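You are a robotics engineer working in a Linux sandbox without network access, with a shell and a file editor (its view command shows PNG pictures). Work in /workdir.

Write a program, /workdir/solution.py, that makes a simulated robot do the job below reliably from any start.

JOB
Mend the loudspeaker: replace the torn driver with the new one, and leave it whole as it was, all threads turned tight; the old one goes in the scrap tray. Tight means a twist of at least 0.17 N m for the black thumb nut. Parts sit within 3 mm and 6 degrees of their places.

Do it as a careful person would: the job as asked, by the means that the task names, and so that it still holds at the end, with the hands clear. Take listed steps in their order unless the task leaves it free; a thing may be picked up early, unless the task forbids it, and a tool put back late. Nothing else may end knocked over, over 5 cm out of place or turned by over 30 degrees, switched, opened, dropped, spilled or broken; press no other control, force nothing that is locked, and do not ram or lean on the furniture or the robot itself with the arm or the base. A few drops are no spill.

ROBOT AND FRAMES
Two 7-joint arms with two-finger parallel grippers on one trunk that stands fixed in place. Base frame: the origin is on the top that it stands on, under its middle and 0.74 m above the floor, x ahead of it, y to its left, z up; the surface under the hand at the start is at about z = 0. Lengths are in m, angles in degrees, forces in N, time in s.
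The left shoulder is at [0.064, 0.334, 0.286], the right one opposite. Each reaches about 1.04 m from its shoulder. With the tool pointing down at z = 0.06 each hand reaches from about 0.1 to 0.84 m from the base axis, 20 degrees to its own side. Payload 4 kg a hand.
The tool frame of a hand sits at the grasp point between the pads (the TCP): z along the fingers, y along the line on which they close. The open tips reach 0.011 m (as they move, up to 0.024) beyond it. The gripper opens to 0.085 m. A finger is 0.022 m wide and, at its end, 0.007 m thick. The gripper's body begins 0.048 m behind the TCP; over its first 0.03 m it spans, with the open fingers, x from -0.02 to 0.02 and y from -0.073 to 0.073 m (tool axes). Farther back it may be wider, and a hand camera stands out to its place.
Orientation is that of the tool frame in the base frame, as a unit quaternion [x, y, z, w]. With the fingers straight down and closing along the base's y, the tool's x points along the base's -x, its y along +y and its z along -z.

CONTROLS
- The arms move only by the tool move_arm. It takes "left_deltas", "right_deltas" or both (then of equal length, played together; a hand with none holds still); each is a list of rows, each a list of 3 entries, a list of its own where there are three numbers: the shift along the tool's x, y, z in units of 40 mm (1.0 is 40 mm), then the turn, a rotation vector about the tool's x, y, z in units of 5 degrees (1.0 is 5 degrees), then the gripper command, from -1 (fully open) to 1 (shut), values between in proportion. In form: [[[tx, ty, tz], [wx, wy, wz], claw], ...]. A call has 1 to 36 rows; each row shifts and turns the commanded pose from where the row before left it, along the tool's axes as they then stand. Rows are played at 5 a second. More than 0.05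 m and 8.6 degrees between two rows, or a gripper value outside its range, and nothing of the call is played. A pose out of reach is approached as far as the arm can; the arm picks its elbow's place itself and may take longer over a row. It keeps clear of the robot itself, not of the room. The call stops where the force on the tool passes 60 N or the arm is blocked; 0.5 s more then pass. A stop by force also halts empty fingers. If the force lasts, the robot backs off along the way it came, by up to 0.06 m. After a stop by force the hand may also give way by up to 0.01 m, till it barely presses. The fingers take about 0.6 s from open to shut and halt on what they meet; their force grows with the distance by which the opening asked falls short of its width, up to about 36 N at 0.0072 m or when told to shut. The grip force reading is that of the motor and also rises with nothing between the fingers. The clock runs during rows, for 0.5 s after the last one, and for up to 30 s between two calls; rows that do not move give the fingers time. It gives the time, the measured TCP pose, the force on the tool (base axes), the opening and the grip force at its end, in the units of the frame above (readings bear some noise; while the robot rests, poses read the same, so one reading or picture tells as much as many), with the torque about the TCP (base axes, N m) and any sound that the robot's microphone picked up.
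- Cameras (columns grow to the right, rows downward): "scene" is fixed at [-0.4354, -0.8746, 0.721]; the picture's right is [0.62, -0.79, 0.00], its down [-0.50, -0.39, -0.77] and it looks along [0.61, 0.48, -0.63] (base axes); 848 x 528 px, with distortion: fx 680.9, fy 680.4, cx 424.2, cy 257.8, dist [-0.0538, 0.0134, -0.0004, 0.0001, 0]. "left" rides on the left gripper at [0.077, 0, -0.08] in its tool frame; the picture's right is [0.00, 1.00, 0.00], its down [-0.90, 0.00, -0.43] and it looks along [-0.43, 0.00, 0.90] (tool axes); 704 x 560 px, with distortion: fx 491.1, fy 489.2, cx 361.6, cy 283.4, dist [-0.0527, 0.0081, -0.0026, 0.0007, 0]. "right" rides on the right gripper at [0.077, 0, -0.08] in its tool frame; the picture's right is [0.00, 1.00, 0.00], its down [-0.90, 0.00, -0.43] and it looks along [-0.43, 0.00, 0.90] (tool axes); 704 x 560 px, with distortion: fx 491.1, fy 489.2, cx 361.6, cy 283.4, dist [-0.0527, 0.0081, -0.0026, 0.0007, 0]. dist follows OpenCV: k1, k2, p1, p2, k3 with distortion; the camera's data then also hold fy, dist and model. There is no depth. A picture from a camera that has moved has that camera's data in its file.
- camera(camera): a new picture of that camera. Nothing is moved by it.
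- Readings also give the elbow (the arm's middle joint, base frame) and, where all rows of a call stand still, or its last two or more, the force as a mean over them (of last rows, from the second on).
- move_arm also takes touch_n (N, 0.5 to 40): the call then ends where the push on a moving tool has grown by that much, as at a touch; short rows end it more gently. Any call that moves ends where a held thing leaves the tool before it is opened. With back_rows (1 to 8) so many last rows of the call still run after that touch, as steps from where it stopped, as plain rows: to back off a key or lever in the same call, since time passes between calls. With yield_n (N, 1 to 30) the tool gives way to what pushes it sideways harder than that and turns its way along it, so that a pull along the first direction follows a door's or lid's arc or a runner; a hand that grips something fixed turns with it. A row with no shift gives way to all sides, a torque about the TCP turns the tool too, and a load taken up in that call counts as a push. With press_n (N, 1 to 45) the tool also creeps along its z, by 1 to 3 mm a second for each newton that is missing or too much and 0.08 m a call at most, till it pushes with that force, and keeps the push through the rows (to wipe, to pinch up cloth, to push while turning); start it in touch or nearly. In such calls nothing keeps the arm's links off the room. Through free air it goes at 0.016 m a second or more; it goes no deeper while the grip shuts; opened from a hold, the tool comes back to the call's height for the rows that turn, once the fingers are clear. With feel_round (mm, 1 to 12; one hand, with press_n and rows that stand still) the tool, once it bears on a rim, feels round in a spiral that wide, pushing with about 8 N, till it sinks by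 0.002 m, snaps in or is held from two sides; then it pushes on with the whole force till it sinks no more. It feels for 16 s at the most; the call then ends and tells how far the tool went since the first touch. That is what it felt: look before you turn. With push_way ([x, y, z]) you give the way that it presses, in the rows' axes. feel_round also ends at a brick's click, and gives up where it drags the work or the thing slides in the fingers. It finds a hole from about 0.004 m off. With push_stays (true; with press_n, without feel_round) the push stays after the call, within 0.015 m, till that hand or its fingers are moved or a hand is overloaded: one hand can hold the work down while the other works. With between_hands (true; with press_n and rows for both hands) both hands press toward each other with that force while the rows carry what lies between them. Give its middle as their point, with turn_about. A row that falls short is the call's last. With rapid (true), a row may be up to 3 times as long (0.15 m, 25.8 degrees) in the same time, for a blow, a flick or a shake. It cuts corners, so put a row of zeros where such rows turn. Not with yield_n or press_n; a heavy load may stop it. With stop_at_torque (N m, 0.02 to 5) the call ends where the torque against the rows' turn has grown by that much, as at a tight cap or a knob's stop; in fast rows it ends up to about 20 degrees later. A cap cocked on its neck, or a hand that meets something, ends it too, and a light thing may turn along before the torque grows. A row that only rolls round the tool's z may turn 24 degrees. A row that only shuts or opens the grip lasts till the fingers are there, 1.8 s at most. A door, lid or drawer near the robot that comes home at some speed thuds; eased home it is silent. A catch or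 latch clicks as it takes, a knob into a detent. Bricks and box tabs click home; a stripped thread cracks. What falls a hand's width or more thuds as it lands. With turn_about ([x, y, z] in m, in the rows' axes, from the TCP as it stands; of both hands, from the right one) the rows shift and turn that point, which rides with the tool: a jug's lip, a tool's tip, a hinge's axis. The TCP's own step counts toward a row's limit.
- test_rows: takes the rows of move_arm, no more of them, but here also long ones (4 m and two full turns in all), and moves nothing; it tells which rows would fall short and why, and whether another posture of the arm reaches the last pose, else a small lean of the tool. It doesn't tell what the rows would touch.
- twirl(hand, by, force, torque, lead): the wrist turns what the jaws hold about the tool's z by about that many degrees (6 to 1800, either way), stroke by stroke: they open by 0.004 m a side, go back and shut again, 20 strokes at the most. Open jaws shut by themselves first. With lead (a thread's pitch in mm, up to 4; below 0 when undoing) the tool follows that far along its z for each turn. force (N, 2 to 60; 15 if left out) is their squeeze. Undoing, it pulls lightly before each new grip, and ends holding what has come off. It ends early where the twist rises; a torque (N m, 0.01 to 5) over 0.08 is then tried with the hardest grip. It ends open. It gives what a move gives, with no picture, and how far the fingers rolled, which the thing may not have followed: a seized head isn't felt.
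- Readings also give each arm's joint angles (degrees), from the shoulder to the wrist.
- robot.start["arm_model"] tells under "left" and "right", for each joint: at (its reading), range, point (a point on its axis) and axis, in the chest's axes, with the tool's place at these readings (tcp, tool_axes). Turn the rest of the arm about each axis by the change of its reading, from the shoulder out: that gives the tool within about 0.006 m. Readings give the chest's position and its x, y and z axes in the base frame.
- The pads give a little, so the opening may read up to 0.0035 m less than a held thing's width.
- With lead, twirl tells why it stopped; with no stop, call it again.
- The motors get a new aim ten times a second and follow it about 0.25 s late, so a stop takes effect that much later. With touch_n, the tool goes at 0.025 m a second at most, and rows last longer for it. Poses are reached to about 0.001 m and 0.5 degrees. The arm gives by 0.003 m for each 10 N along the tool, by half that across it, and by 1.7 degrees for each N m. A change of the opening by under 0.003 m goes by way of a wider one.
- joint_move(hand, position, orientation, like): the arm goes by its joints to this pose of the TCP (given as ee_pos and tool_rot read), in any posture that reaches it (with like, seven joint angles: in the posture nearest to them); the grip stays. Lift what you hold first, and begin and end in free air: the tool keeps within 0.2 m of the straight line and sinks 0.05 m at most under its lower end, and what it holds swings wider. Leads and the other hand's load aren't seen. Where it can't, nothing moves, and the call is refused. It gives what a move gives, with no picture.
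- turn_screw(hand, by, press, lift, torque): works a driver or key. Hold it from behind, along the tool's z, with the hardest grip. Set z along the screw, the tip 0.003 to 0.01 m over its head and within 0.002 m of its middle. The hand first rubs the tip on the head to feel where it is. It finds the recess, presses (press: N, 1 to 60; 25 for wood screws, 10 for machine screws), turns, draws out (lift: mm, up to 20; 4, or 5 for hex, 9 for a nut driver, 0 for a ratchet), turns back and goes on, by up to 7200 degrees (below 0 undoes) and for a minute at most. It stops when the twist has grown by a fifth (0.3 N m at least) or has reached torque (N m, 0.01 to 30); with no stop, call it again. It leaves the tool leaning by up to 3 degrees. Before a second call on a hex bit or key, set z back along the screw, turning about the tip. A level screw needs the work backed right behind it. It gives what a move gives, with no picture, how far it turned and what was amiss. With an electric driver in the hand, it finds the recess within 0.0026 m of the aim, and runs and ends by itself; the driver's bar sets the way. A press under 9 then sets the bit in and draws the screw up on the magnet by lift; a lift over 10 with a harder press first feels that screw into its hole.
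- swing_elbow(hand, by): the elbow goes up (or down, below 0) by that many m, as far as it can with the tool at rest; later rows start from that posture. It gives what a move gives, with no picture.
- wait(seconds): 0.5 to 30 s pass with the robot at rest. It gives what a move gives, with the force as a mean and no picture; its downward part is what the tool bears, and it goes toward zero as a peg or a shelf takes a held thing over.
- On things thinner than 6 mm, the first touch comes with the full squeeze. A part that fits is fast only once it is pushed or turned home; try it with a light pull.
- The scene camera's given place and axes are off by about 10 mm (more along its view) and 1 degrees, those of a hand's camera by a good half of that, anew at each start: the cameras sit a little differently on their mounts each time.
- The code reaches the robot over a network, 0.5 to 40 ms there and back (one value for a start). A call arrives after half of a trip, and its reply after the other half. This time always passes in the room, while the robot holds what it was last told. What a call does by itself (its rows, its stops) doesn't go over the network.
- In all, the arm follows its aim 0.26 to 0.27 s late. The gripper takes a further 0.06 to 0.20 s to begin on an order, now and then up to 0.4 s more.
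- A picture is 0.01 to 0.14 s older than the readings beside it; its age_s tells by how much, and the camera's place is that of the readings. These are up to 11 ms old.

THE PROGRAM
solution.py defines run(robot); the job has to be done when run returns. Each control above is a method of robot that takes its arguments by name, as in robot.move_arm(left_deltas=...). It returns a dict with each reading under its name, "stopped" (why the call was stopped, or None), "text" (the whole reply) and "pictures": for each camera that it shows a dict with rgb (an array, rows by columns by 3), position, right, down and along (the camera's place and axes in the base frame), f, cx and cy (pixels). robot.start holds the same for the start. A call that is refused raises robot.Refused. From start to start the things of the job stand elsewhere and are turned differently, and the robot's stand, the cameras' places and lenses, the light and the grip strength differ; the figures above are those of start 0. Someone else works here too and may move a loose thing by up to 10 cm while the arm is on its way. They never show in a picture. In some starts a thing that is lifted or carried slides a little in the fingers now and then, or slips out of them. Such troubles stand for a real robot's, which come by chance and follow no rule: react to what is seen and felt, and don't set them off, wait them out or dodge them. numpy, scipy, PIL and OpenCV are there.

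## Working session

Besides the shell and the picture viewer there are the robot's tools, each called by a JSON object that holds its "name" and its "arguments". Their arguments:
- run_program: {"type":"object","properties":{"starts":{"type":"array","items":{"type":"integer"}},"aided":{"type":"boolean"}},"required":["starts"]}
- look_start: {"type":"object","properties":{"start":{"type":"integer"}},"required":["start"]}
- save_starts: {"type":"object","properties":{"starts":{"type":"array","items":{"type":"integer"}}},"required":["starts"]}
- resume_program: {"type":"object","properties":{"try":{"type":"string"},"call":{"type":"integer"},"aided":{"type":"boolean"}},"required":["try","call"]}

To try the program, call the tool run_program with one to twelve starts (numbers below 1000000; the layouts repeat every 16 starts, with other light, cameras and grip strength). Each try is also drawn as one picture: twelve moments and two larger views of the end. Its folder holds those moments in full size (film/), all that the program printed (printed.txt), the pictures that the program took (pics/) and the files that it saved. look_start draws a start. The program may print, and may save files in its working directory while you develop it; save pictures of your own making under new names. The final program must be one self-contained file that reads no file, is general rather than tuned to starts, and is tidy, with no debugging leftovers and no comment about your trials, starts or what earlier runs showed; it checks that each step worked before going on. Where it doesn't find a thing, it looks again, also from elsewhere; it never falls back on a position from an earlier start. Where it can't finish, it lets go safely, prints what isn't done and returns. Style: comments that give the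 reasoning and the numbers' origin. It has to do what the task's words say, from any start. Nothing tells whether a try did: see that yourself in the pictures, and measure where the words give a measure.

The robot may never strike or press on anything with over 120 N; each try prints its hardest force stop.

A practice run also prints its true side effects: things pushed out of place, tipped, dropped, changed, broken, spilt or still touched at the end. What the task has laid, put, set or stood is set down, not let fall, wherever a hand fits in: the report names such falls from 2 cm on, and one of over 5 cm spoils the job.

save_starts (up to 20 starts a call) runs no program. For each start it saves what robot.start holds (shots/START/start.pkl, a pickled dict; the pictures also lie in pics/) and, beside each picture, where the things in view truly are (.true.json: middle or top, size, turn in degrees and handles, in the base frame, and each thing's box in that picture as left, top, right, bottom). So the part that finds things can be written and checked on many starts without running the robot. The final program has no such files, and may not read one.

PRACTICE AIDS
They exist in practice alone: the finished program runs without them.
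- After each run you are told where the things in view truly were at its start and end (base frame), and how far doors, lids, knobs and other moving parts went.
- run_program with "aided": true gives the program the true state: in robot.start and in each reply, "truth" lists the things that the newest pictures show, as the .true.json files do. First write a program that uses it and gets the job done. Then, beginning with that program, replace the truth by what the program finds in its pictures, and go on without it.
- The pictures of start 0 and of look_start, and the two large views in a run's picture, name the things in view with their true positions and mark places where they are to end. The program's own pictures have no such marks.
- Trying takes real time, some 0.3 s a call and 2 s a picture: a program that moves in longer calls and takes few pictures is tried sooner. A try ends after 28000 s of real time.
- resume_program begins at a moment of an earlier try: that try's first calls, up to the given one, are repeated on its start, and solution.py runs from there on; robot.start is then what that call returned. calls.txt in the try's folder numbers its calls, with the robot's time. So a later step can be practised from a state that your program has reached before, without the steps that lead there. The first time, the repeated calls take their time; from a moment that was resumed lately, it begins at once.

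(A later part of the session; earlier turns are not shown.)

View /workdir/pics/m0.png

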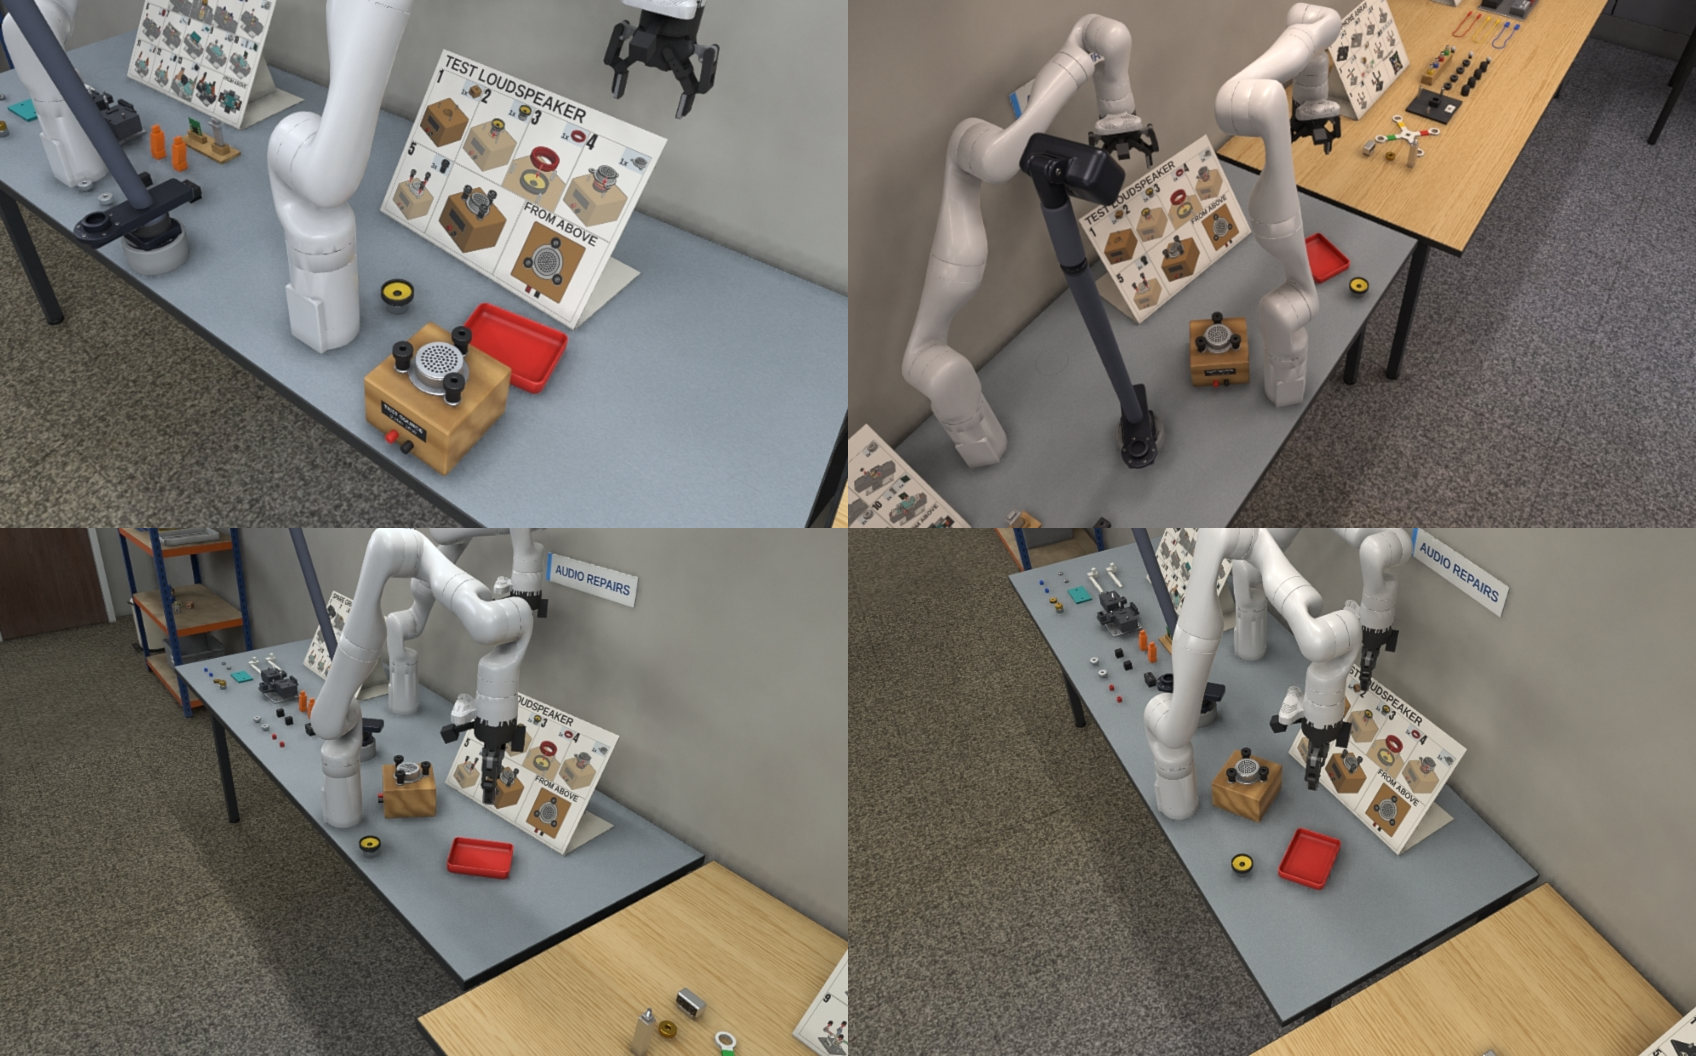

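View /workdir/pics/m1.png

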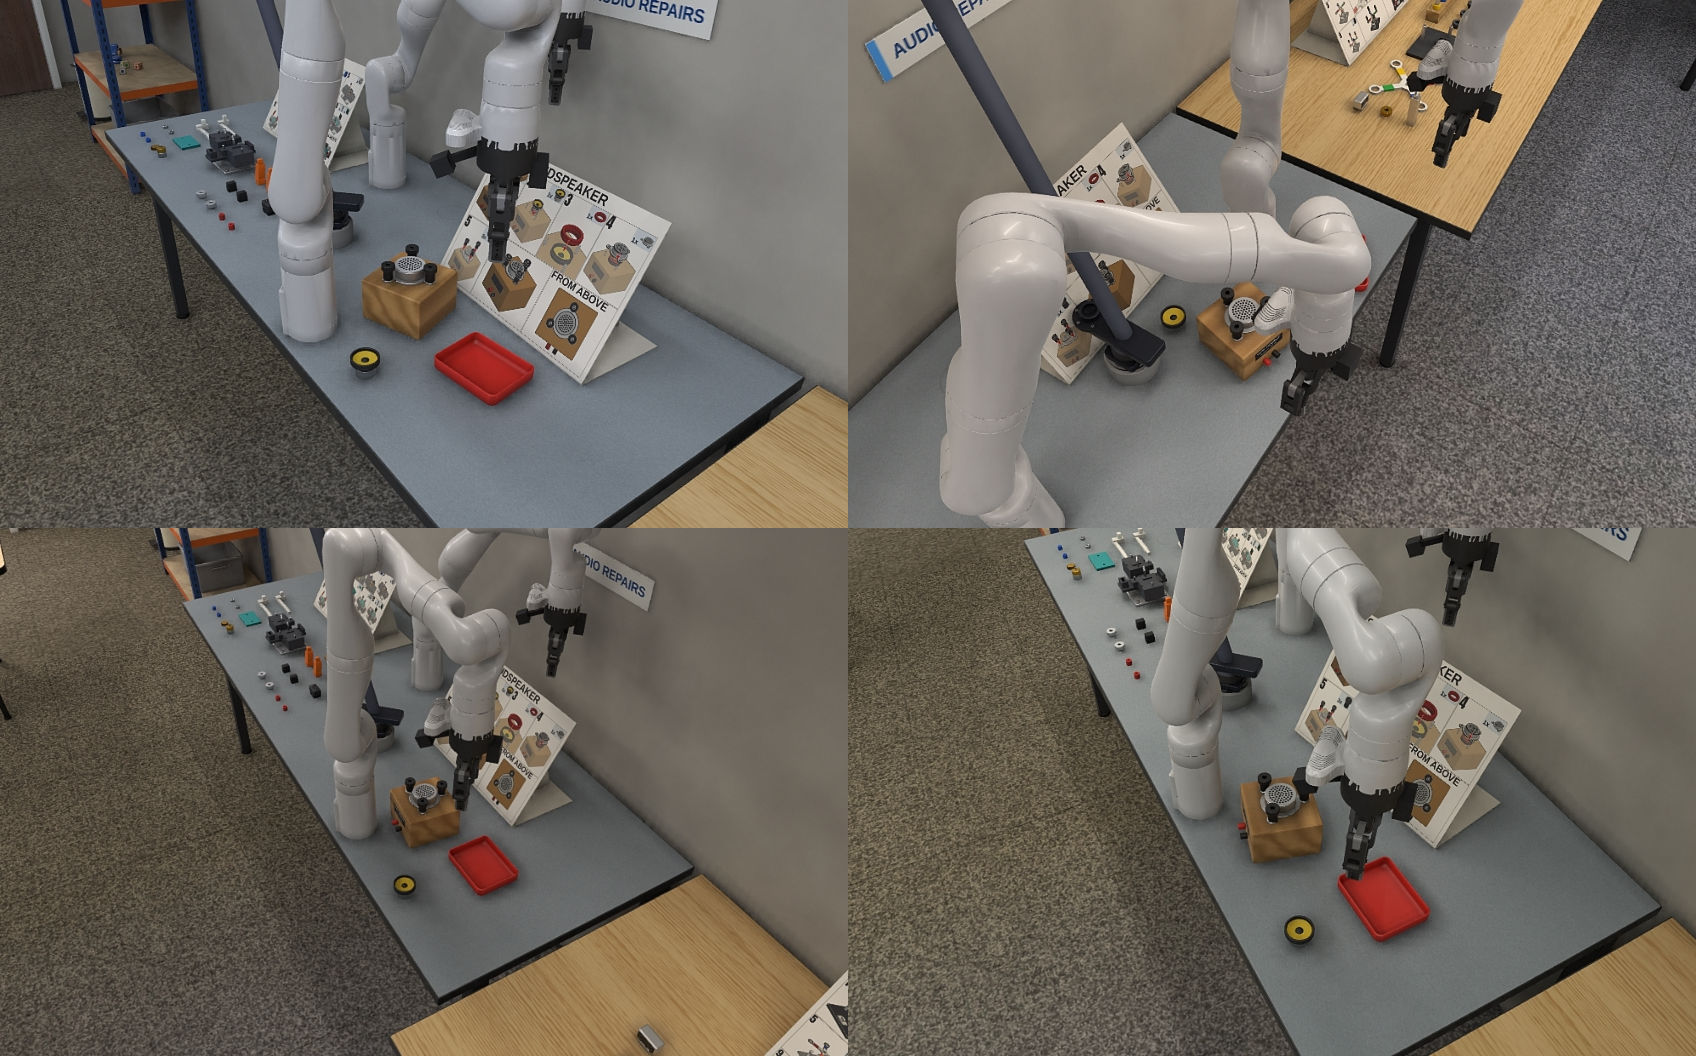

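View /workdir/pics/m2.png

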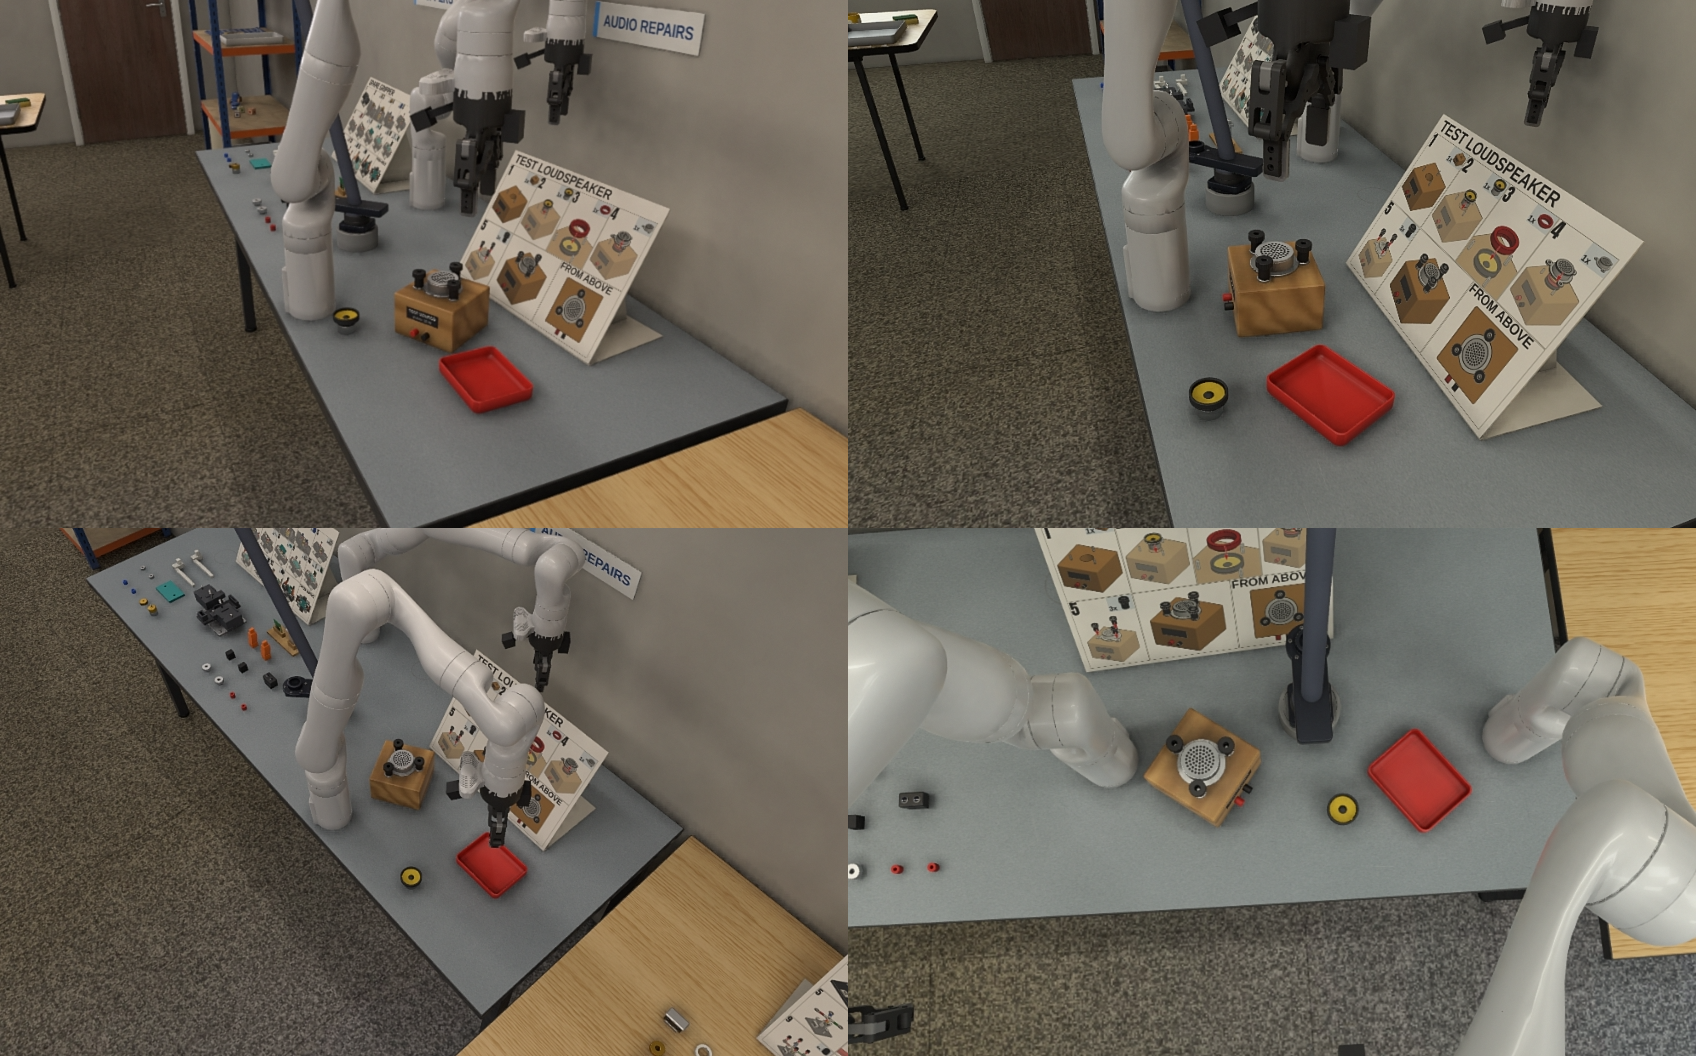

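View /workdir/pics/m3.png

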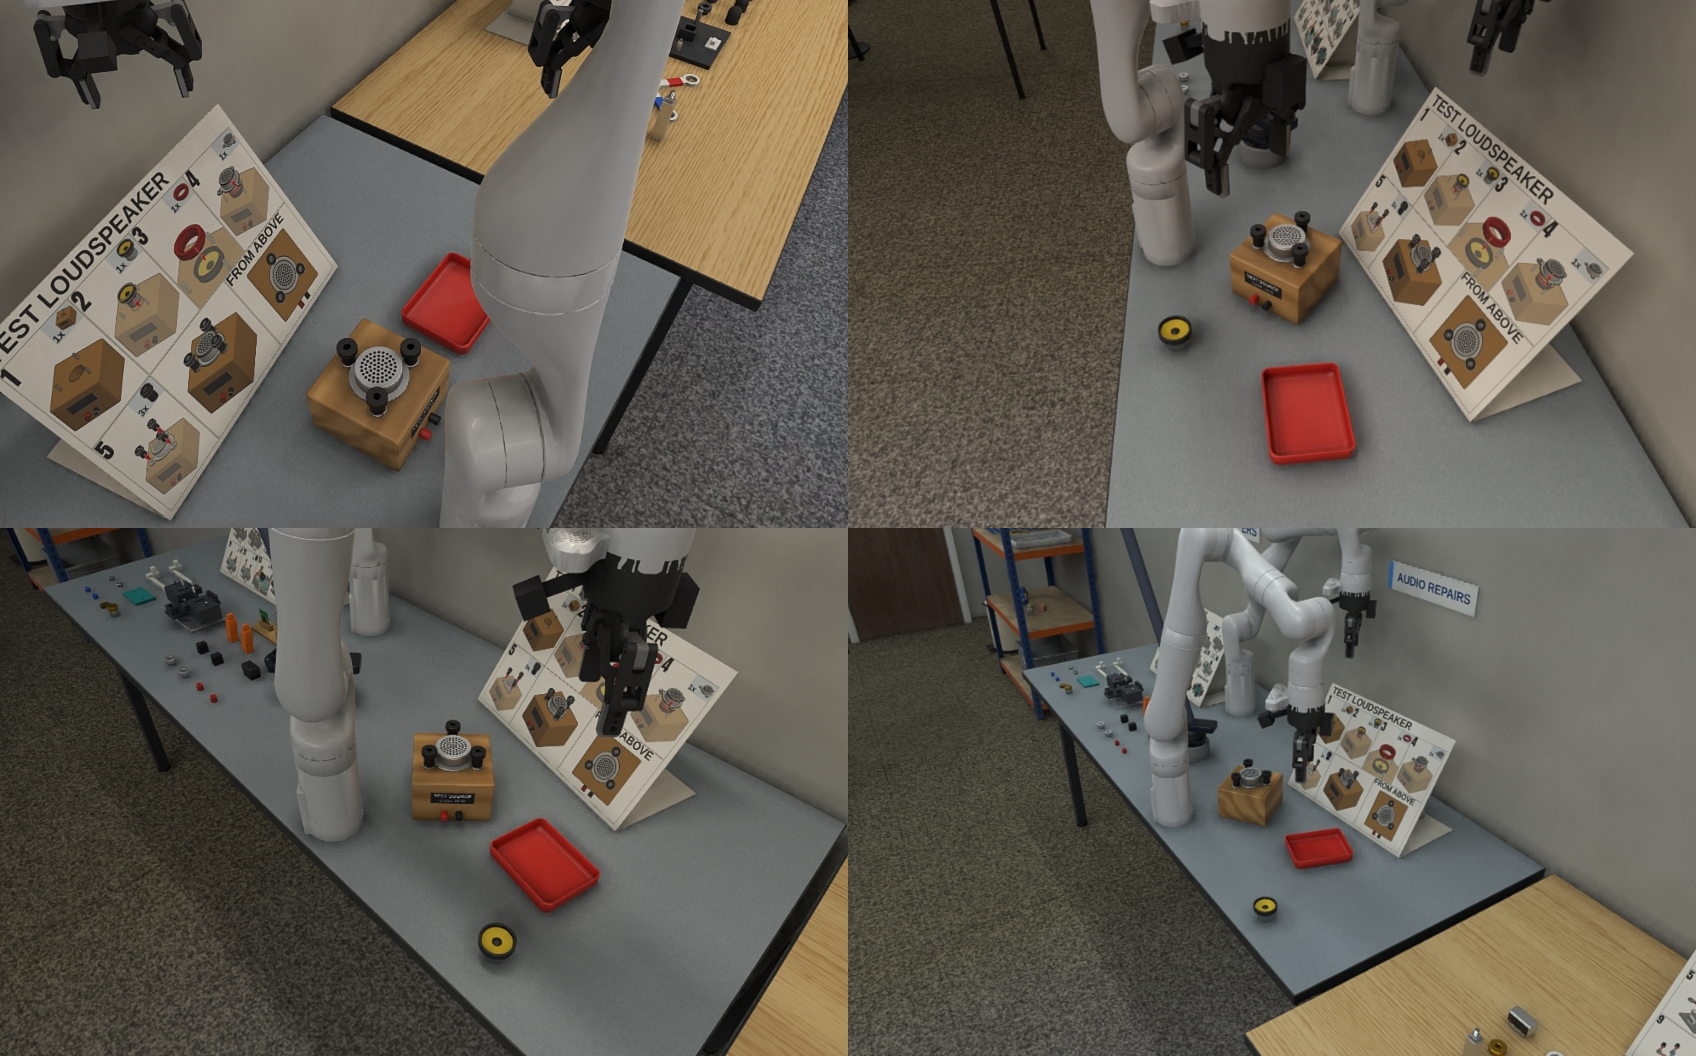

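```bash
cd /workdir; python3 -c "
import pickle,json,numpy as np
for i in range(16):
    s=pickle.load(open(f'shots/{i}/start.pkl','rb'))
    t=json.load(open(f'shots/{i}/pics/000_scene.true.json'))['things']
    print('---',i,'L',s['left_ee_pos'],'R',s['right_ee_pos'],'cam',s['pictures']['scene']['position'],s['pictures']['scene']['f'],s['pictures']['right']['f'], s['arm_model']['right']['point'][0], s['chest position'])
    for x in t:
        if 'centre' in x: print('   ',x['name'],x['centre'],x['size'],x['yaw'])
"
```

```text
--- 0 L [0.4575, -0.0444, 0.3776] R [0.4553, -0.5863, 0.3004] cam [-0.4354 -0.8746  0.721 ] 680.9 491.1 [0.06, -0.33, -0.1283] [-0.0001, -0.0001, 0.2858]
    loudspeaker cabinet [0.023, -0.55, 0.051] [0.13, 0.144, 0.102] -91.0
    new driver [0.156, -0.381, 0.019] [0.05, 0.05, 0.037] -56.0
    round grille [0.038, -0.551, 0.097] [0.097, 0.092, 0.024] -91.0
    black thumb nut [0.074, -0.551, 0.104] [0.025, 0.025, 0.03] -91.0
    black thumb nut [0.007, -0.588, 0.104] [0.025, 0.025, 0.03] -91.0
    black thumb nut [0.008, -0.512, 0.104] [0.025, 0.025, 0.03] -91.0
    loudspeaker leaflet [0.4, -0.416, 0.133] [0.42, 0.193, 0.265] -97.0
    scrap tray [0.184, -0.562, 0.013] [0.14, 0.11, 0.025] 98.0
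    camera bracket [0.275, 0.18, 0.045] [0.028, 0.018, 0.073] -90.0
--- 1 L [0.455, -0.0652, 0.3821] R [0.4206, -0.4652, 0.377] cam [-0.7565 -0.0954  1.3292] 680.9 491.1 [0.06, -0.33, -0.1283] [0.0, -0.0001, 0.2858]
    loudspeaker cabinet [0.156, -0.2, 0.051] [0.13, 0.144, 0.102] -98.0
    new driver [0.291, -0.581, 0.019] [0.05, 0.05, 0.037] -74.0
    round grille [0.172, -0.202, 0.097] [0.097, 0.092, 0.024] -98.0
    black thumb nut [0.206, -0.207, 0.104] [0.025, 0.025, 0.03] -98.0
    black thumb nut [0.136, -0.235, 0.104] [0.025, 0.025, 0.03] -98.0
    black thumb nut [0.147, -0.16, 0.104] [0.025, 0.025, 0.03] -98.0
    loudspeaker leaflet [0.518, -0.136, 0.133] [0.42, 0.193, 0.265] -53.0
    scrap tray [0.423, -0.513, 0.013] [0.14, 0.11, 0.025] 22.0
--- 2 L [0.4549, -0.0659, 0.3823] R [0.4493, -0.6035, 0.3053] cam [ 0.5579 -1.6669  0.9551] 680.9 491.1 [0.06, -0.33, -0.1283] [0.0, -0.0, 0.2858]
    loudspeaker cabinet [0.197, -0.237, 0.051] [0.13, 0.144, 0.102] -74.0
    new driver [0.164, -0.465, 0.019] [0.05, 0.05, 0.037] -129.0
    round grille [0.212, -0.233, 0.097] [0.097, 0.092, 0.024] -74.0
    black thumb nut [0.246, -0.223, 0.104] [0.025, 0.025, 0.03] -74.0
    black thumb nut [0.193, -0.278, 0.104] [0.025, 0.025, 0.03] -74.0
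    black thumb nut [0.172, -0.205, 0.104] [0.025, 0.025, 0.03] -74.0
    loudspeaker leaflet [0.501, -0.176, 0.133] [0.42, 0.193, 0.265] -39.0
    scrap tray [0.419, -0.443, 0.013] [0.14, 0.11, 0.025] 0.0
--- 3 L [0.4527, -0.0803, 0.3046] R [0.406, -0.4253, 0.3218] cam [ 0.532  -1.3502  1.2721] 680.9 491.1 [0.06, -0.33, -0.1283] [0.0001, 0.0, 0.2857]
    loudspeaker cabinet [0.207, -0.256, 0.051] [0.13, 0.144, 0.102] -101.0
    new driver [0.265, -0.481, 0.019] [0.05, 0.05, 0.037] 165.0
    round grille [0.222, -0.259, 0.097] [0.097, 0.092, 0.024] -101.0
    black thumb nut [0.257, -0.266, 0.104] [0.025, 0.025, 0.03] -101.0
    black thumb nut [0.185, -0.291, 0.104] [0.025, 0.025, 0.03] -101.0
    black thumb nut [0.199, -0.216, 0.104] [0.025, 0.025, 0.03] -101.0
    loudspeaker leaflet [0.5, -0.138, 0.133] [0.42, 0.193, 0.265] -39.0
    scrap tray [0.407, -0.414, 0.013] [0.14, 0.11, 0.025] 83.0
--- 4 L [0.4587, -0.0317, 0.3821] R [0.3946, -0.487, 0.3129] cam [ 0.4102 -1.2792  0.7477] 680.9 491.1 [0.06, -0.33, -0.1283] [0.0, -0.0, 0.2859]
    loudspeaker cabinet [0.222, -0.246, 0.051] [0.13, 0.144, 0.102] -114.0
    new driver [0.188, -0.437, 0.019] [0.05, 0.05, 0.037] 138.0
    round grille [0.236, -0.252, 0.097] [0.097, 0.092, 0.024] -114.0
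    black thumb nut [0.268, -0.266, 0.104] [0.025, 0.025, 0.03] -114.0
    black thumb nut [0.192, -0.274, 0.104] [0.025, 0.025, 0.03] -114.0
    black thumb nut [0.223, -0.205, 0.104] [0.025, 0.025, 0.03] -114.0
    scrap tray [0.383, -0.399, 0.013] [0.14, 0.11, 0.025] 143.0
    loudspeaker leaflet [0.472, -0.185, 0.133] [0.42, 0.193, 0.265] -46.0
--- 5 L [0.368, 0.4871, 0.36] R [0.3761, 0.0088, 0.2838] cam [ 0.565  -0.4097  1.1405] 680.9 491.1 [0.06, -0.33, -0.1283] [0.0001, -0.0, 0.2857]
    loudspeaker cabinet [0.161, 0.154, 0.051] [0.13, 0.144, 0.102] 77.0
    new driver [0.016, 0.11, 0.019] [0.05, 0.05, 0.037] -139.0
    round grille [0.146, 0.157, 0.097] [0.097, 0.092, 0.024] 77.0
    black thumb nut [0.111, 0.165, 0.104] [0.025, 0.025, 0.03] 77.0
    black thumb nut [0.184, 0.187, 0.104] [0.025, 0.025, 0.03] 77.0
    black thumb nut [0.167, 0.113, 0.104] [0.025, 0.025, 0.03] 77.0
    scrap tray [0.223, 0.416, 0.013] [0.14, 0.11, 0.025] -60.0
--- 6 L [0.4545, -0.0694, 0.3822] R [0.3559, -0.5165, 0.3593] cam [ 0.5094 -1.4207  1.1713] 680.9 491.1 [0.06, -0.33, -0.1283] [-0.0, -0.0002, 0.2857]
    loudspeaker cabinet [0.209, -0.282, 0.051] [0.13, 0.144, 0.102] -52.0
    new driver [0.23, -0.502, 0.019] [0.05, 0.05, 0.037] -67.0
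    round grille [0.221, -0.273, 0.097] [0.097, 0.092, 0.024] -52.0
    black thumb nut [0.249, -0.251, 0.104] [0.025, 0.025, 0.03] -52.0
    black thumb nut [0.221, -0.322, 0.104] [0.025, 0.025, 0.03] -52.0
    black thumb nut [0.173, -0.262, 0.104] [0.025, 0.025, 0.03] -52.0
    loudspeaker leaflet [0.341, -0.016, 0.133] [0.42, 0.193, 0.265] -44.0
    scrap tray [0.382, -0.382, 0.013] [0.14, 0.11, 0.025] -45.0
--- 7 L [0.4564, -0.0551, 0.3625] R [0.4191, -0.581, 0.3026] cam [ 0.4745 -1.1559  1.0144] 680.9 491.1 [0.06, -0.33, -0.1283] [0.0001, 0.0001, 0.2858]
    loudspeaker cabinet [0.228, -0.359, 0.051] [0.13, 0.144, 0.102] -61.0
    new driver [0.335, -0.569, 0.019] [0.05, 0.05, 0.037] 21.0
    round grille [0.242, -0.351, 0.097] [0.097, 0.092, 0.024] -61.0
    black thumb nut [0.273, -0.334, 0.104] [0.025, 0.025, 0.03] -61.0
    black thumb nut [0.234, -0.399, 0.104] [0.025, 0.025, 0.03] -61.0
    black thumb nut [0.197, -0.333, 0.104] [0.025, 0.025, 0.03] -61.0
    loudspeaker leaflet [0.405, -0.11, 0.133] [0.42, 0.193, 0.265] -34.0
    scrap tray [0.453, -0.452, 0.013] [0.14, 0.11, 0.025] -45.0
--- 8 L [0.46, -0.0053, 0.3617] R [0.449, -0.5265, 0.354] cam [ 0.6811 -1.3767  0.6471] 680.9 491.1 [0.06, -0.33, -0.1283] [0.0001, 0.0, 0.286]
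    loudspeaker cabinet [0.324, -0.312, 0.051] [0.13, 0.144, 0.102] -14.0
    new driver [0.161, -0.379, 0.019] [0.05, 0.05, 0.037] 30.0
    round grille [0.328, -0.297, 0.097] [0.097, 0.092, 0.024] -14.0
    black thumb nut [0.337, -0.263, 0.104] [0.025, 0.025, 0.03] -14.0
    black thumb nut [0.357, -0.336, 0.104] [0.025, 0.025, 0.03] -14.0
    black thumb nut [0.283, -0.318, 0.104] [0.025, 0.025, 0.03] -14.0
    loudspeaker leaflet [0.499, -0.129, 0.133] [0.42, 0.193, 0.265] -38.0
    scrap tray [0.453, -0.452, 0.013] [0.14, 0.11, 0.025] -45.0
--- 9 L [0.5418, -0.0402, 0.3095] R [0.3675, -0.5081, 0.3798] cam [ 0.578  -0.9951  0.5966] 625.4 491.1 [0.06, -0.33, -0.1283] [0.0, 0.0002, 0.2858]
    loudspeaker cabinet [0.232, -0.284, 0.051] [0.13, 0.144, 0.102] -54.0
    new driver [0.262, -0.516, 0.019] [0.05, 0.05, 0.037] -11.0
    round grille [0.245, -0.275, 0.097] [0.097, 0.092, 0.024] -54.0
    black thumb nut [0.273, -0.254, 0.104] [0.025, 0.025, 0.03] -54.0
    black thumb nut [0.242, -0.323, 0.104] [0.025, 0.025, 0.03] -54.0
    black thumb nut [0.197, -0.262, 0.104] [0.025, 0.025, 0.03] -54.0
    loudspeaker leaflet [0.509, -0.19, 0.133] [0.42, 0.193, 0.265] -46.0
    scrap tray [0.391, -0.425, 0.013] [0.14, 0.11, 0.025] 159.0
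--- 10 L [0.5366, -0.0848, 0.2814] R [0.4333, -0.534, 0.331] cam [ 0.3398 -1.2372  1.4165] 680.9 491.1 [0.06, -0.33, -0.1283] [-0.0003, 0.0, 0.286]
    loudspeaker cabinet [0.218, -0.225, 0.051] [0.13, 0.144, 0.102] -103.0
    new driver [0.268, -0.506, 0.019] [0.05, 0.05, 0.037] 34.0
    round grille [0.233, -0.228, 0.097] [0.097, 0.092, 0.024] -103.0
    black thumb nut [0.267, -0.236, 0.104] [0.025, 0.025, 0.03] -103.0
    black thumb nut [0.194, -0.258, 0.104] [0.025, 0.025, 0.03] -103.0
    black thumb nut [0.212, -0.184, 0.104] [0.025, 0.025, 0.03] -103.0
    loudspeaker leaflet [0.499, -0.185, 0.133] [0.42, 0.193, 0.265] -45.0
    scrap tray [0.453, -0.452, 0.013] [0.14, 0.11, 0.025] -45.0
--- 11 L [0.5434, -0.0088, 0.3108] R [0.4041, -0.5158, 0.3612] cam [ 0.3141 -0.0766  1.083 ] 680.9 491.1 [0.06, -0.33, -0.1283] [0.0001, -0.0001, 0.2859]
    loudspeaker cabinet [0.096, -0.167, 0.051] [0.13, 0.144, 0.102] 144.0
    new driver [0.168, 0.041, 0.019] [0.05, 0.05, 0.037] 89.0
    round grille [0.087, -0.18, 0.097] [0.097, 0.092, 0.024] 144.0
    black thumb nut [0.066, -0.208, 0.104] [0.025, 0.025, 0.03] 144.0
    black thumb nut [0.074, -0.132, 0.104] [0.025, 0.025, 0.03] 144.0
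    black thumb nut [0.136, -0.177, 0.104] [0.025, 0.025, 0.03] 144.0
    red end stop [0.22, -0.62, 0.007] [0.014, 0.014, 0.014] 90.0
    red end stop [0.22, -0.68, 0.007] [0.014, 0.014, 0.014] 90.0
--- 12 L [0.4579, -0.0417, 0.3823] R [0.3824, -0.5118, 0.3814] cam [-0.1841 -0.2107  0.8135] 680.9 491.1 [0.06, -0.33, -0.1283] [-0.0001, 0.0, 0.2859]
    loudspeaker cabinet [0.239, -0.253, 0.051] [0.13, 0.144, 0.102] -41.0
    round grille [0.249, -0.241, 0.097] [0.097, 0.092, 0.024] -41.0
    black thumb nut [0.273, -0.214, 0.104] [0.025, 0.025, 0.03] -41.0
    black thumb nut [0.258, -0.289, 0.104] [0.025, 0.025, 0.03] -41.0
    black thumb nut [0.201, -0.239, 0.104] [0.025, 0.025, 0.03] -41.0
    loudspeaker leaflet [0.373, -0.022, 0.133] [0.42, 0.193, 0.265] -36.0
    scrap tray [0.382, -0.382, 0.013] [0.14, 0.11, 0.025] -45.0
--- 13 L [0.4544, -0.0698, 0.3822] R [0.3683, -0.4543, 0.376] cam [ 0.7096 -0.8271  0.725 ] 602.4 491.1 [0.06, -0.33, -0.1283] [0.0001, -0.0001, 0.286]
    loudspeaker cabinet [0.277, -0.279, 0.051] [0.13, 0.144, 0.102] 5.0
    new driver [0.226, -0.473, 0.019] [0.05, 0.05, 0.037] -1.0
    round grille [0.275, -0.263, 0.097] [0.097, 0.092, 0.024] 5.0
    black thumb nut [0.273, -0.228, 0.104] [0.025, 0.025, 0.03] 5.0
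    black thumb nut [0.316, -0.291, 0.104] [0.025, 0.025, 0.03] 5.0
    black thumb nut [0.24, -0.297, 0.104] [0.025, 0.025, 0.03] 5.0
    loudspeaker leaflet [0.499, -0.134, 0.133] [0.42, 0.193, 0.265] -30.0
    scrap tray [0.453, -0.452, 0.013] [0.14, 0.11, 0.025] -45.0
--- 14 L [0.4533, -0.078, 0.3092] R [0.3776, -0.5005, 0.3755] cam [ 0.2102 -0.9453  0.6865] 563.3 491.1 [0.06, -0.33, -0.1283] [0.0001, 0.0001, 0.2858]
    loudspeaker cabinet [0.251, -0.267, 0.051] [0.13, 0.144, 0.102] 0.0
    new driver [0.308, -0.566, 0.019] [0.05, 0.05, 0.037] 108.0
    round grille [0.251, -0.251, 0.097] [0.097, 0.092, 0.024] 0.0
    black thumb nut [0.251, -0.216, 0.104] [0.025, 0.025, 0.03] 0.0
    black thumb nut [0.289, -0.282, 0.104] [0.025, 0.025, 0.03] 0.0
    black thumb nut [0.213, -0.282, 0.104] [0.025, 0.025, 0.03] 0.0
    loudspeaker leaflet [0.499, -0.113, 0.133] [0.42, 0.193, 0.265] -60.0
    scrap tray [0.39, -0.419, 0.013] [0.14, 0.11, 0.025] -57.0
--- 15 L [0.458, -0.043, 0.3827] R [0.4211, -0.4846, 0.2788] cam [ 0.6185 -1.6845  0.9694] 680.9 491.1 [0.06, -0.33, -0.1283] [-0.0001, 0.0, 0.2859]
    loudspeaker cabinet [0.236, -0.25, 0.051] [0.13, 0.144, 0.102] -98.0
    new driver [0.374, -0.647, 0.019] [0.05, 0.05, 0.037] 60.0
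    round grille [0.251, -0.252, 0.097] [0.097, 0.092, 0.024] -98.0
    black thumb nut [0.286, -0.257, 0.104] [0.025, 0.025, 0.03] -98.0
    black thumb nut [0.215, -0.285, 0.104] [0.025, 0.025, 0.03] -98.0
    black thumb nut [0.226, -0.21, 0.104] [0.025, 0.025, 0.03] -98.0
    scrap tray [0.444, -0.4, 0.013] [0.14, 0.11, 0.025] -154.0
    loudspeaker leaflet [0.533, -0.177, 0.133] [0.42, 0.193, 0.265] -40.0
```

```bash
mkdir -p /workdir/dev; cd /workdir; cat > dev/base.py <<'EOF'
import numpy as np, cv2, time
from scipy.spatial.transform import Rotation as Rot
np.set_printoptions(precision=4, suppress=True, linewidth=160)

def down(yaw):
    """tool pointing down, tool x (camera side) toward base direction yaw (deg)"""
    a=np.radians(yaw); x=np.array([np.cos(a),np.sin(a),0]); z=np.array([0,0,-1.]); return np.c_[x,np.cross(z,x),z]

class Arm:
    def __init__(s, robot, side):
        s.r=robot; s.side=side; s.last=robot.start; s.claw=-1.0; s.take(robot.start)
    def take(s,rep):
        s.last=rep
        s.p=np.array(rep[s.side+'_ee_pos']); s.R=Rot.from_quat(rep[s.side+'_tool_rot']).as_matrix()
        s.f=np.array(rep[s.side+'_ft_force']); s.t=np.array(rep[s.side+'_wrist_torque']); s.w=rep[s.side+'_gripper_width']
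        s.q=np.array(rep[s.side+'_joint angles'])
        return rep
    def show(s,tag=''):
        print(tag,'t',s.last['time_s'],'p',s.p,'x',s.R[:,0],'z',s.R[:,2],'f',s.f,'tq',s.t,'w',s.w,'ff',s.last[s.side+'_finger_force'],'q',s.q,'stop',s.last['stopped'],'pics',list(s.last.get('pictures',{})))
    def rows(s,p,R,step=0.04,ang=8,claw=None):
        if claw is not None: s.claw=claw
        p=np.array(p,float); rv=Rot.from_matrix(s.R.T@R).as_rotvec()
        n=int(max(1,np.ceil(np.linalg.norm(p-s.p)/step),np.ceil(np.degrees(np.linalg.norm(rv))/ang)))
        rows=[];Rc=s.R
        for i in range(n):
            rows.append([list(Rc.T@(p-s.p)/n/0.04),list(np.degrees(rv)/n/5),s.claw])
            Rc=Rc@Rot.from_rotvec(rv/n).as_matrix()
        return rows
    def play(s,rows,**k):
        for i in range(0,len(rows),36):
            rep=s.take(s.r.move_arm(**{s.side+'_deltas':rows[i:i+36]},**k))
            if rep['stopped']: break
        return rep
    def go(s,p,R=None,step=0.04,ang=8,claw=None,**k):
        return s.play(s.rows(p,s.R if R is None else R,step,ang,claw),**k)
    def grip(s,width=None,claw=None):
        s.claw=claw if claw is not None else float(np.clip(1-2*width/0.085,-1,1))
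        return s.play([[[0,0,0],[0,0,0],s.claw]])
    def cam(s):
        return s.r.camera(camera=s.side)
CAM=np.array([0.077,0,-0.08]); ALONG=np.array([-0.43,0,0.903])
def look_pose(target,dist,R):
    return np.array(target)-R@(CAM+ALONG*dist)
def truth(rep,name):
    return [t for t in rep.get('truth',[]) if t['name']==name and 'centre' in t]
EOF
cat > dev/e1.py <<'EOF'
def run(robot):
    a=Arm(robot,'right'); print(robot.start.get('truth'))
    print([x for x in dir(robot) if not x.startswith('_')])
    a.show('start')
    # leaflet at (0.499,-0.113) yaw -60: faces toward direction -150
    a.go([0.33,-0.35,0.38]); a.show('1'); print(a.last['text']); print({k:v for k,v in a.last.items() if k not in('text','pictures')})
    R=down(-150)@Rot.from_euler('y',-25,degrees=True).as_matrix()
    print(R)
    a.go(look_pose([0.47,-0.13,0.14],0.33,R),R); a.show('2'); r=a.cam(); print(r['text'], r.keys())
    a.go([0.3,-0.3,0.33],down(180)); a.show()
    for d in (0.25,0.16):
        R=down(180)
        a.go(look_pose([0.251,-0.26,0.11],d,R),R); a.show('3'); a.cam()
    R=down(180)@Rot.from_euler('y',25.5,degrees=True).as_matrix()
    a.go(look_pose([0.251,-0.26,0.11],0.19,R),R); a.show('4'); a.cam()
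    a.go([0.3,-0.35,0.25],down(-90)); a.show()
    R=down(-90)@Rot.from_euler('y',-35,degrees=True).as_matrix()
    a.go(look_pose([0.251,-0.26,0.11],0.18,R),R); a.show('5'); a.cam()
    a.go([0.3,-0.5,0.25],down(-90)); a.show()
    R=down(-90)
    a.go(look_pose([0.308,-0.566,0.03],0.16,R),R); a.show('6'); a.cam()
    a.go([0.3,-0.62,0.15],down(-90)); a.show()
    R=down(-90)@Rot.from_euler('y',-35,degrees=True).as_matrix()
    a.go(look_pose([0.308,-0.566,0.03],0.18,R),R); a.show('7'); a.cam()
EOF
cat dev/base.py dev/e1.py > solution.py; python3 -c "
exec(open('dev/base.py').read())
for e in (-25,25):
  R=down(-150)@Rot.from_euler('y',e,degrees=True).as_matrix(); print(R@ALONG, look_pose([0.47,-0.13,0.14],0.33,R))
R=down(-90)@Rot.from_euler('y',-35,degrees=True).as_matrix(); print(R@ALONG,look_pose([0.308,-0.566,0.03],0.18,R),look_pose([0.251,-0.26,0.11],0.18,R))
"
```

```text
[ 0.668   0.3857 -0.6367] [ 0.3393 -0.2055  0.3101]
[ 0.007   0.004  -1.0001] [ 0.4988 -0.1133  0.365 ]
[-0.      0.8702 -0.4931] [ 0.308  -0.6137  0.0974] [ 0.251  -0.3077  0.1774]
```

{"name": "run_program", "arguments": {"starts": [14], "aided": true}}

```text
start 14: the program ran to its end; ended at 20 s after 19 calls; force stops 0; side effects: none; picture: runs/002_start14/film.png
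truly, at the start (base frame, m): loudspeaker cabinet middle [0.251, -0.267, 0.051], turned 0.0 degrees; new driver middle [0.308, -0.566, 0.019], turned 108.0 degrees; round grille middle [0.251, -0.251, 0.097], turned 0.0 degrees; black thumb nut middle [0.251, -0.216, 0.104], turned 0.0 degrees; black thumb nut middle [0.289, -0.282, 0.104], turned 0.0 degrees; black thumb nut middle [0.213, -0.282, 0.104], turned 0.0 degrees; scrap tray top [0.39, -0.419, 0.004], turned -57.0 degrees; loudspeaker leaflet middle [0.499, -0.113, 0.133], turned -60.0 degrees; scrap tray middle [0.39, -0.419, 0.013], turned -57.0 degrees
truly, at the end (base frame, m): loudspeaker cabinet middle [0.251, -0.267, 0.051], turned 0.0 degrees; new driver middle [0.308, -0.566, 0.019], turned 108.0 degrees; round grille middle [0.251, -0.251, 0.097], turned 0.0 degrees; black thumb nut middle [0.251, -0.216, 0.104], turned 0.0 degrees; black thumb nut middle [0.289, -0.282, 0.104], turned 0.0 degrees; black thumb nut middle [0.213, -0.282, 0.104], turned 0.0 degrees; scrap tray top [0.39, -0.419, 0.004], turned -57.0 degrees; scrap tray middle [0.39, -0.419, 0.013], turned -57.0 degrees; loudspeaker leaflet middle [0.499, -0.113, 0.133], turned -60.0 degrees
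    0.366 ]
 [-0.4532  0.866   0.2113]
 [-0.4226  0.     -0.9063]]
2 t 3.6 p [ 0.3392 -0.2065  0.3119] x [-0.7845 -0.4552 -0.4211] z [ 0.3632  0.2131 -0.907 ] f [-0.8 -0.5  0.6] tq [0.02 0.02 0.03] w 0.0851 ff 0.0 q [   3.5  -17.1  -10.3  124.4  -13.1   49.1 -157.2] stop None pics []
taken dict_keys(['stopped', 'text', 'taken', 'truth', 'pictures'])
 t 5.5 p [ 0.2988 -0.2997  0.3289] x [-1.    -0.002 -0.004] z [ 0.004  0.002 -1.   ] f [ 0.3  0.1 -0.1] tq [0.   0.04 0.01] w 0.0851 ff 0.1 q [ -38.7  -11.1  -35.8  109.9   -6.7   79.1 -175.3] stop None pics []
3 t 6.6 p [ 0.2207 -0.2606  0.2561] x [-1.     0.006 -0.   ] z [-0.    -0.002 -1.   ] f [-0.2 -0.9  0.2] tq [ 0.02 -0.02  0.  ] w 0.0851 ff 0.0 q [ -54.8  -29.2  -44.6  128.1  -20.7   74.5 -160.5] stop None pics []
3 t 7.8 p [ 0.2586 -0.2597  0.1754] x [-1.     0.     0.006] z [-0.006  0.    -1.   ] f [ 0.8 -0.9  0.6] tq [0.   0.03 0.01] w 0.0851 ff 0.0 q [ -83.9  -27.3  -74.3  134.8  -31.4   57.7 -150.4] stop None pics []
4 t 9.2 p [ 0.2867 -0.2601  0.1938] x [-0.905  -0.002   0.4255] z [-0.4255 -0.0004 -0.905 ] f [ 0.5 -0.9 -0.2] tq [ 0.03 -0.01  0.02] w 0.0851 ff 0.1 q [-122.   -37.5 -104.1  112.5  -26.8   85.1 -148.3] stop None pics []
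 t 12.3 p [ 0.3    -0.3503  0.2494] x [-0.0014 -1.     -0.0014] z [ 0.0042  0.0014 -1.    ] f [-0.8 -0.9 -0.7] tq [ 0.01  0.02 -0.03] w 0.0851 ff 0.0 q [-105.9   12.8 -110.2  121.6   13.4   63.3 -100.9] stop None pics []
5 t 13.9 p [ 0.251  -0.3059  0.1788] x [ 0.0006 -0.8176 -0.5758] z [-0.0076  0.5757 -0.8176] f [ 0.   0.7 -0.3] tq [-0.04  0.   -0.03] w 0.0851 ff 0.0 q [-96.3  41.6 -86.1 135.4   9.2  48.6 -87.5] stop None pics []
 t 15.8 p [ 0.2978 -0.5011  0.2509] x [-0.0028 -1.      0.0028] z [-0.     -0.0028 -1.    ] f [ 0.5 -0.2 -0.6] tq [ 0.02 -0.04 -0.02] w 0.0851 ff 0.2 q [-105.7   22.6  -90.1  114.2   24.7   67.7  -84.3] stop None pics []
6 t 17.3 p [ 0.3095 -0.5581  0.0934] x [-0.0028 -1.     -0.    ] z [ 0.  0. -1.] f [-0.9 -0.4  0.2] tq [ 0.02 -0.01  0.03] w 0.0851 ff 0.0 q [-84.1  39.6 -60.3 122.6  49.1  47.  -97.7] stop None pics []
 t 18.5 p [ 0.3003 -0.6205  0.1504] x [-0.0028 -1.      0.0028] z [ 0.0028 -0.0028 -1.    ] f [-0.7 -0.1  0.3] tq [ 0.04 -0.01 -0.01] w 0.0851 ff 0.1 q [-94.6  38.5 -67.  111.8  42.2  58.7 -82.1] stop None pics []
7 t 20.1 p [ 0.3074 -0.6126  0.0974] x [ 0.004  -0.8186 -0.5743] z [-0.0013  0.5743 -0.8186] f [ 0.8 -0.2  0.1] tq [ 0.01  0.02 -0.02] w 0.0851 ff 0.1 q [-93.6  65.2 -63.8  88.2  28.3  80.7 -63.1] stop None pics []
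```

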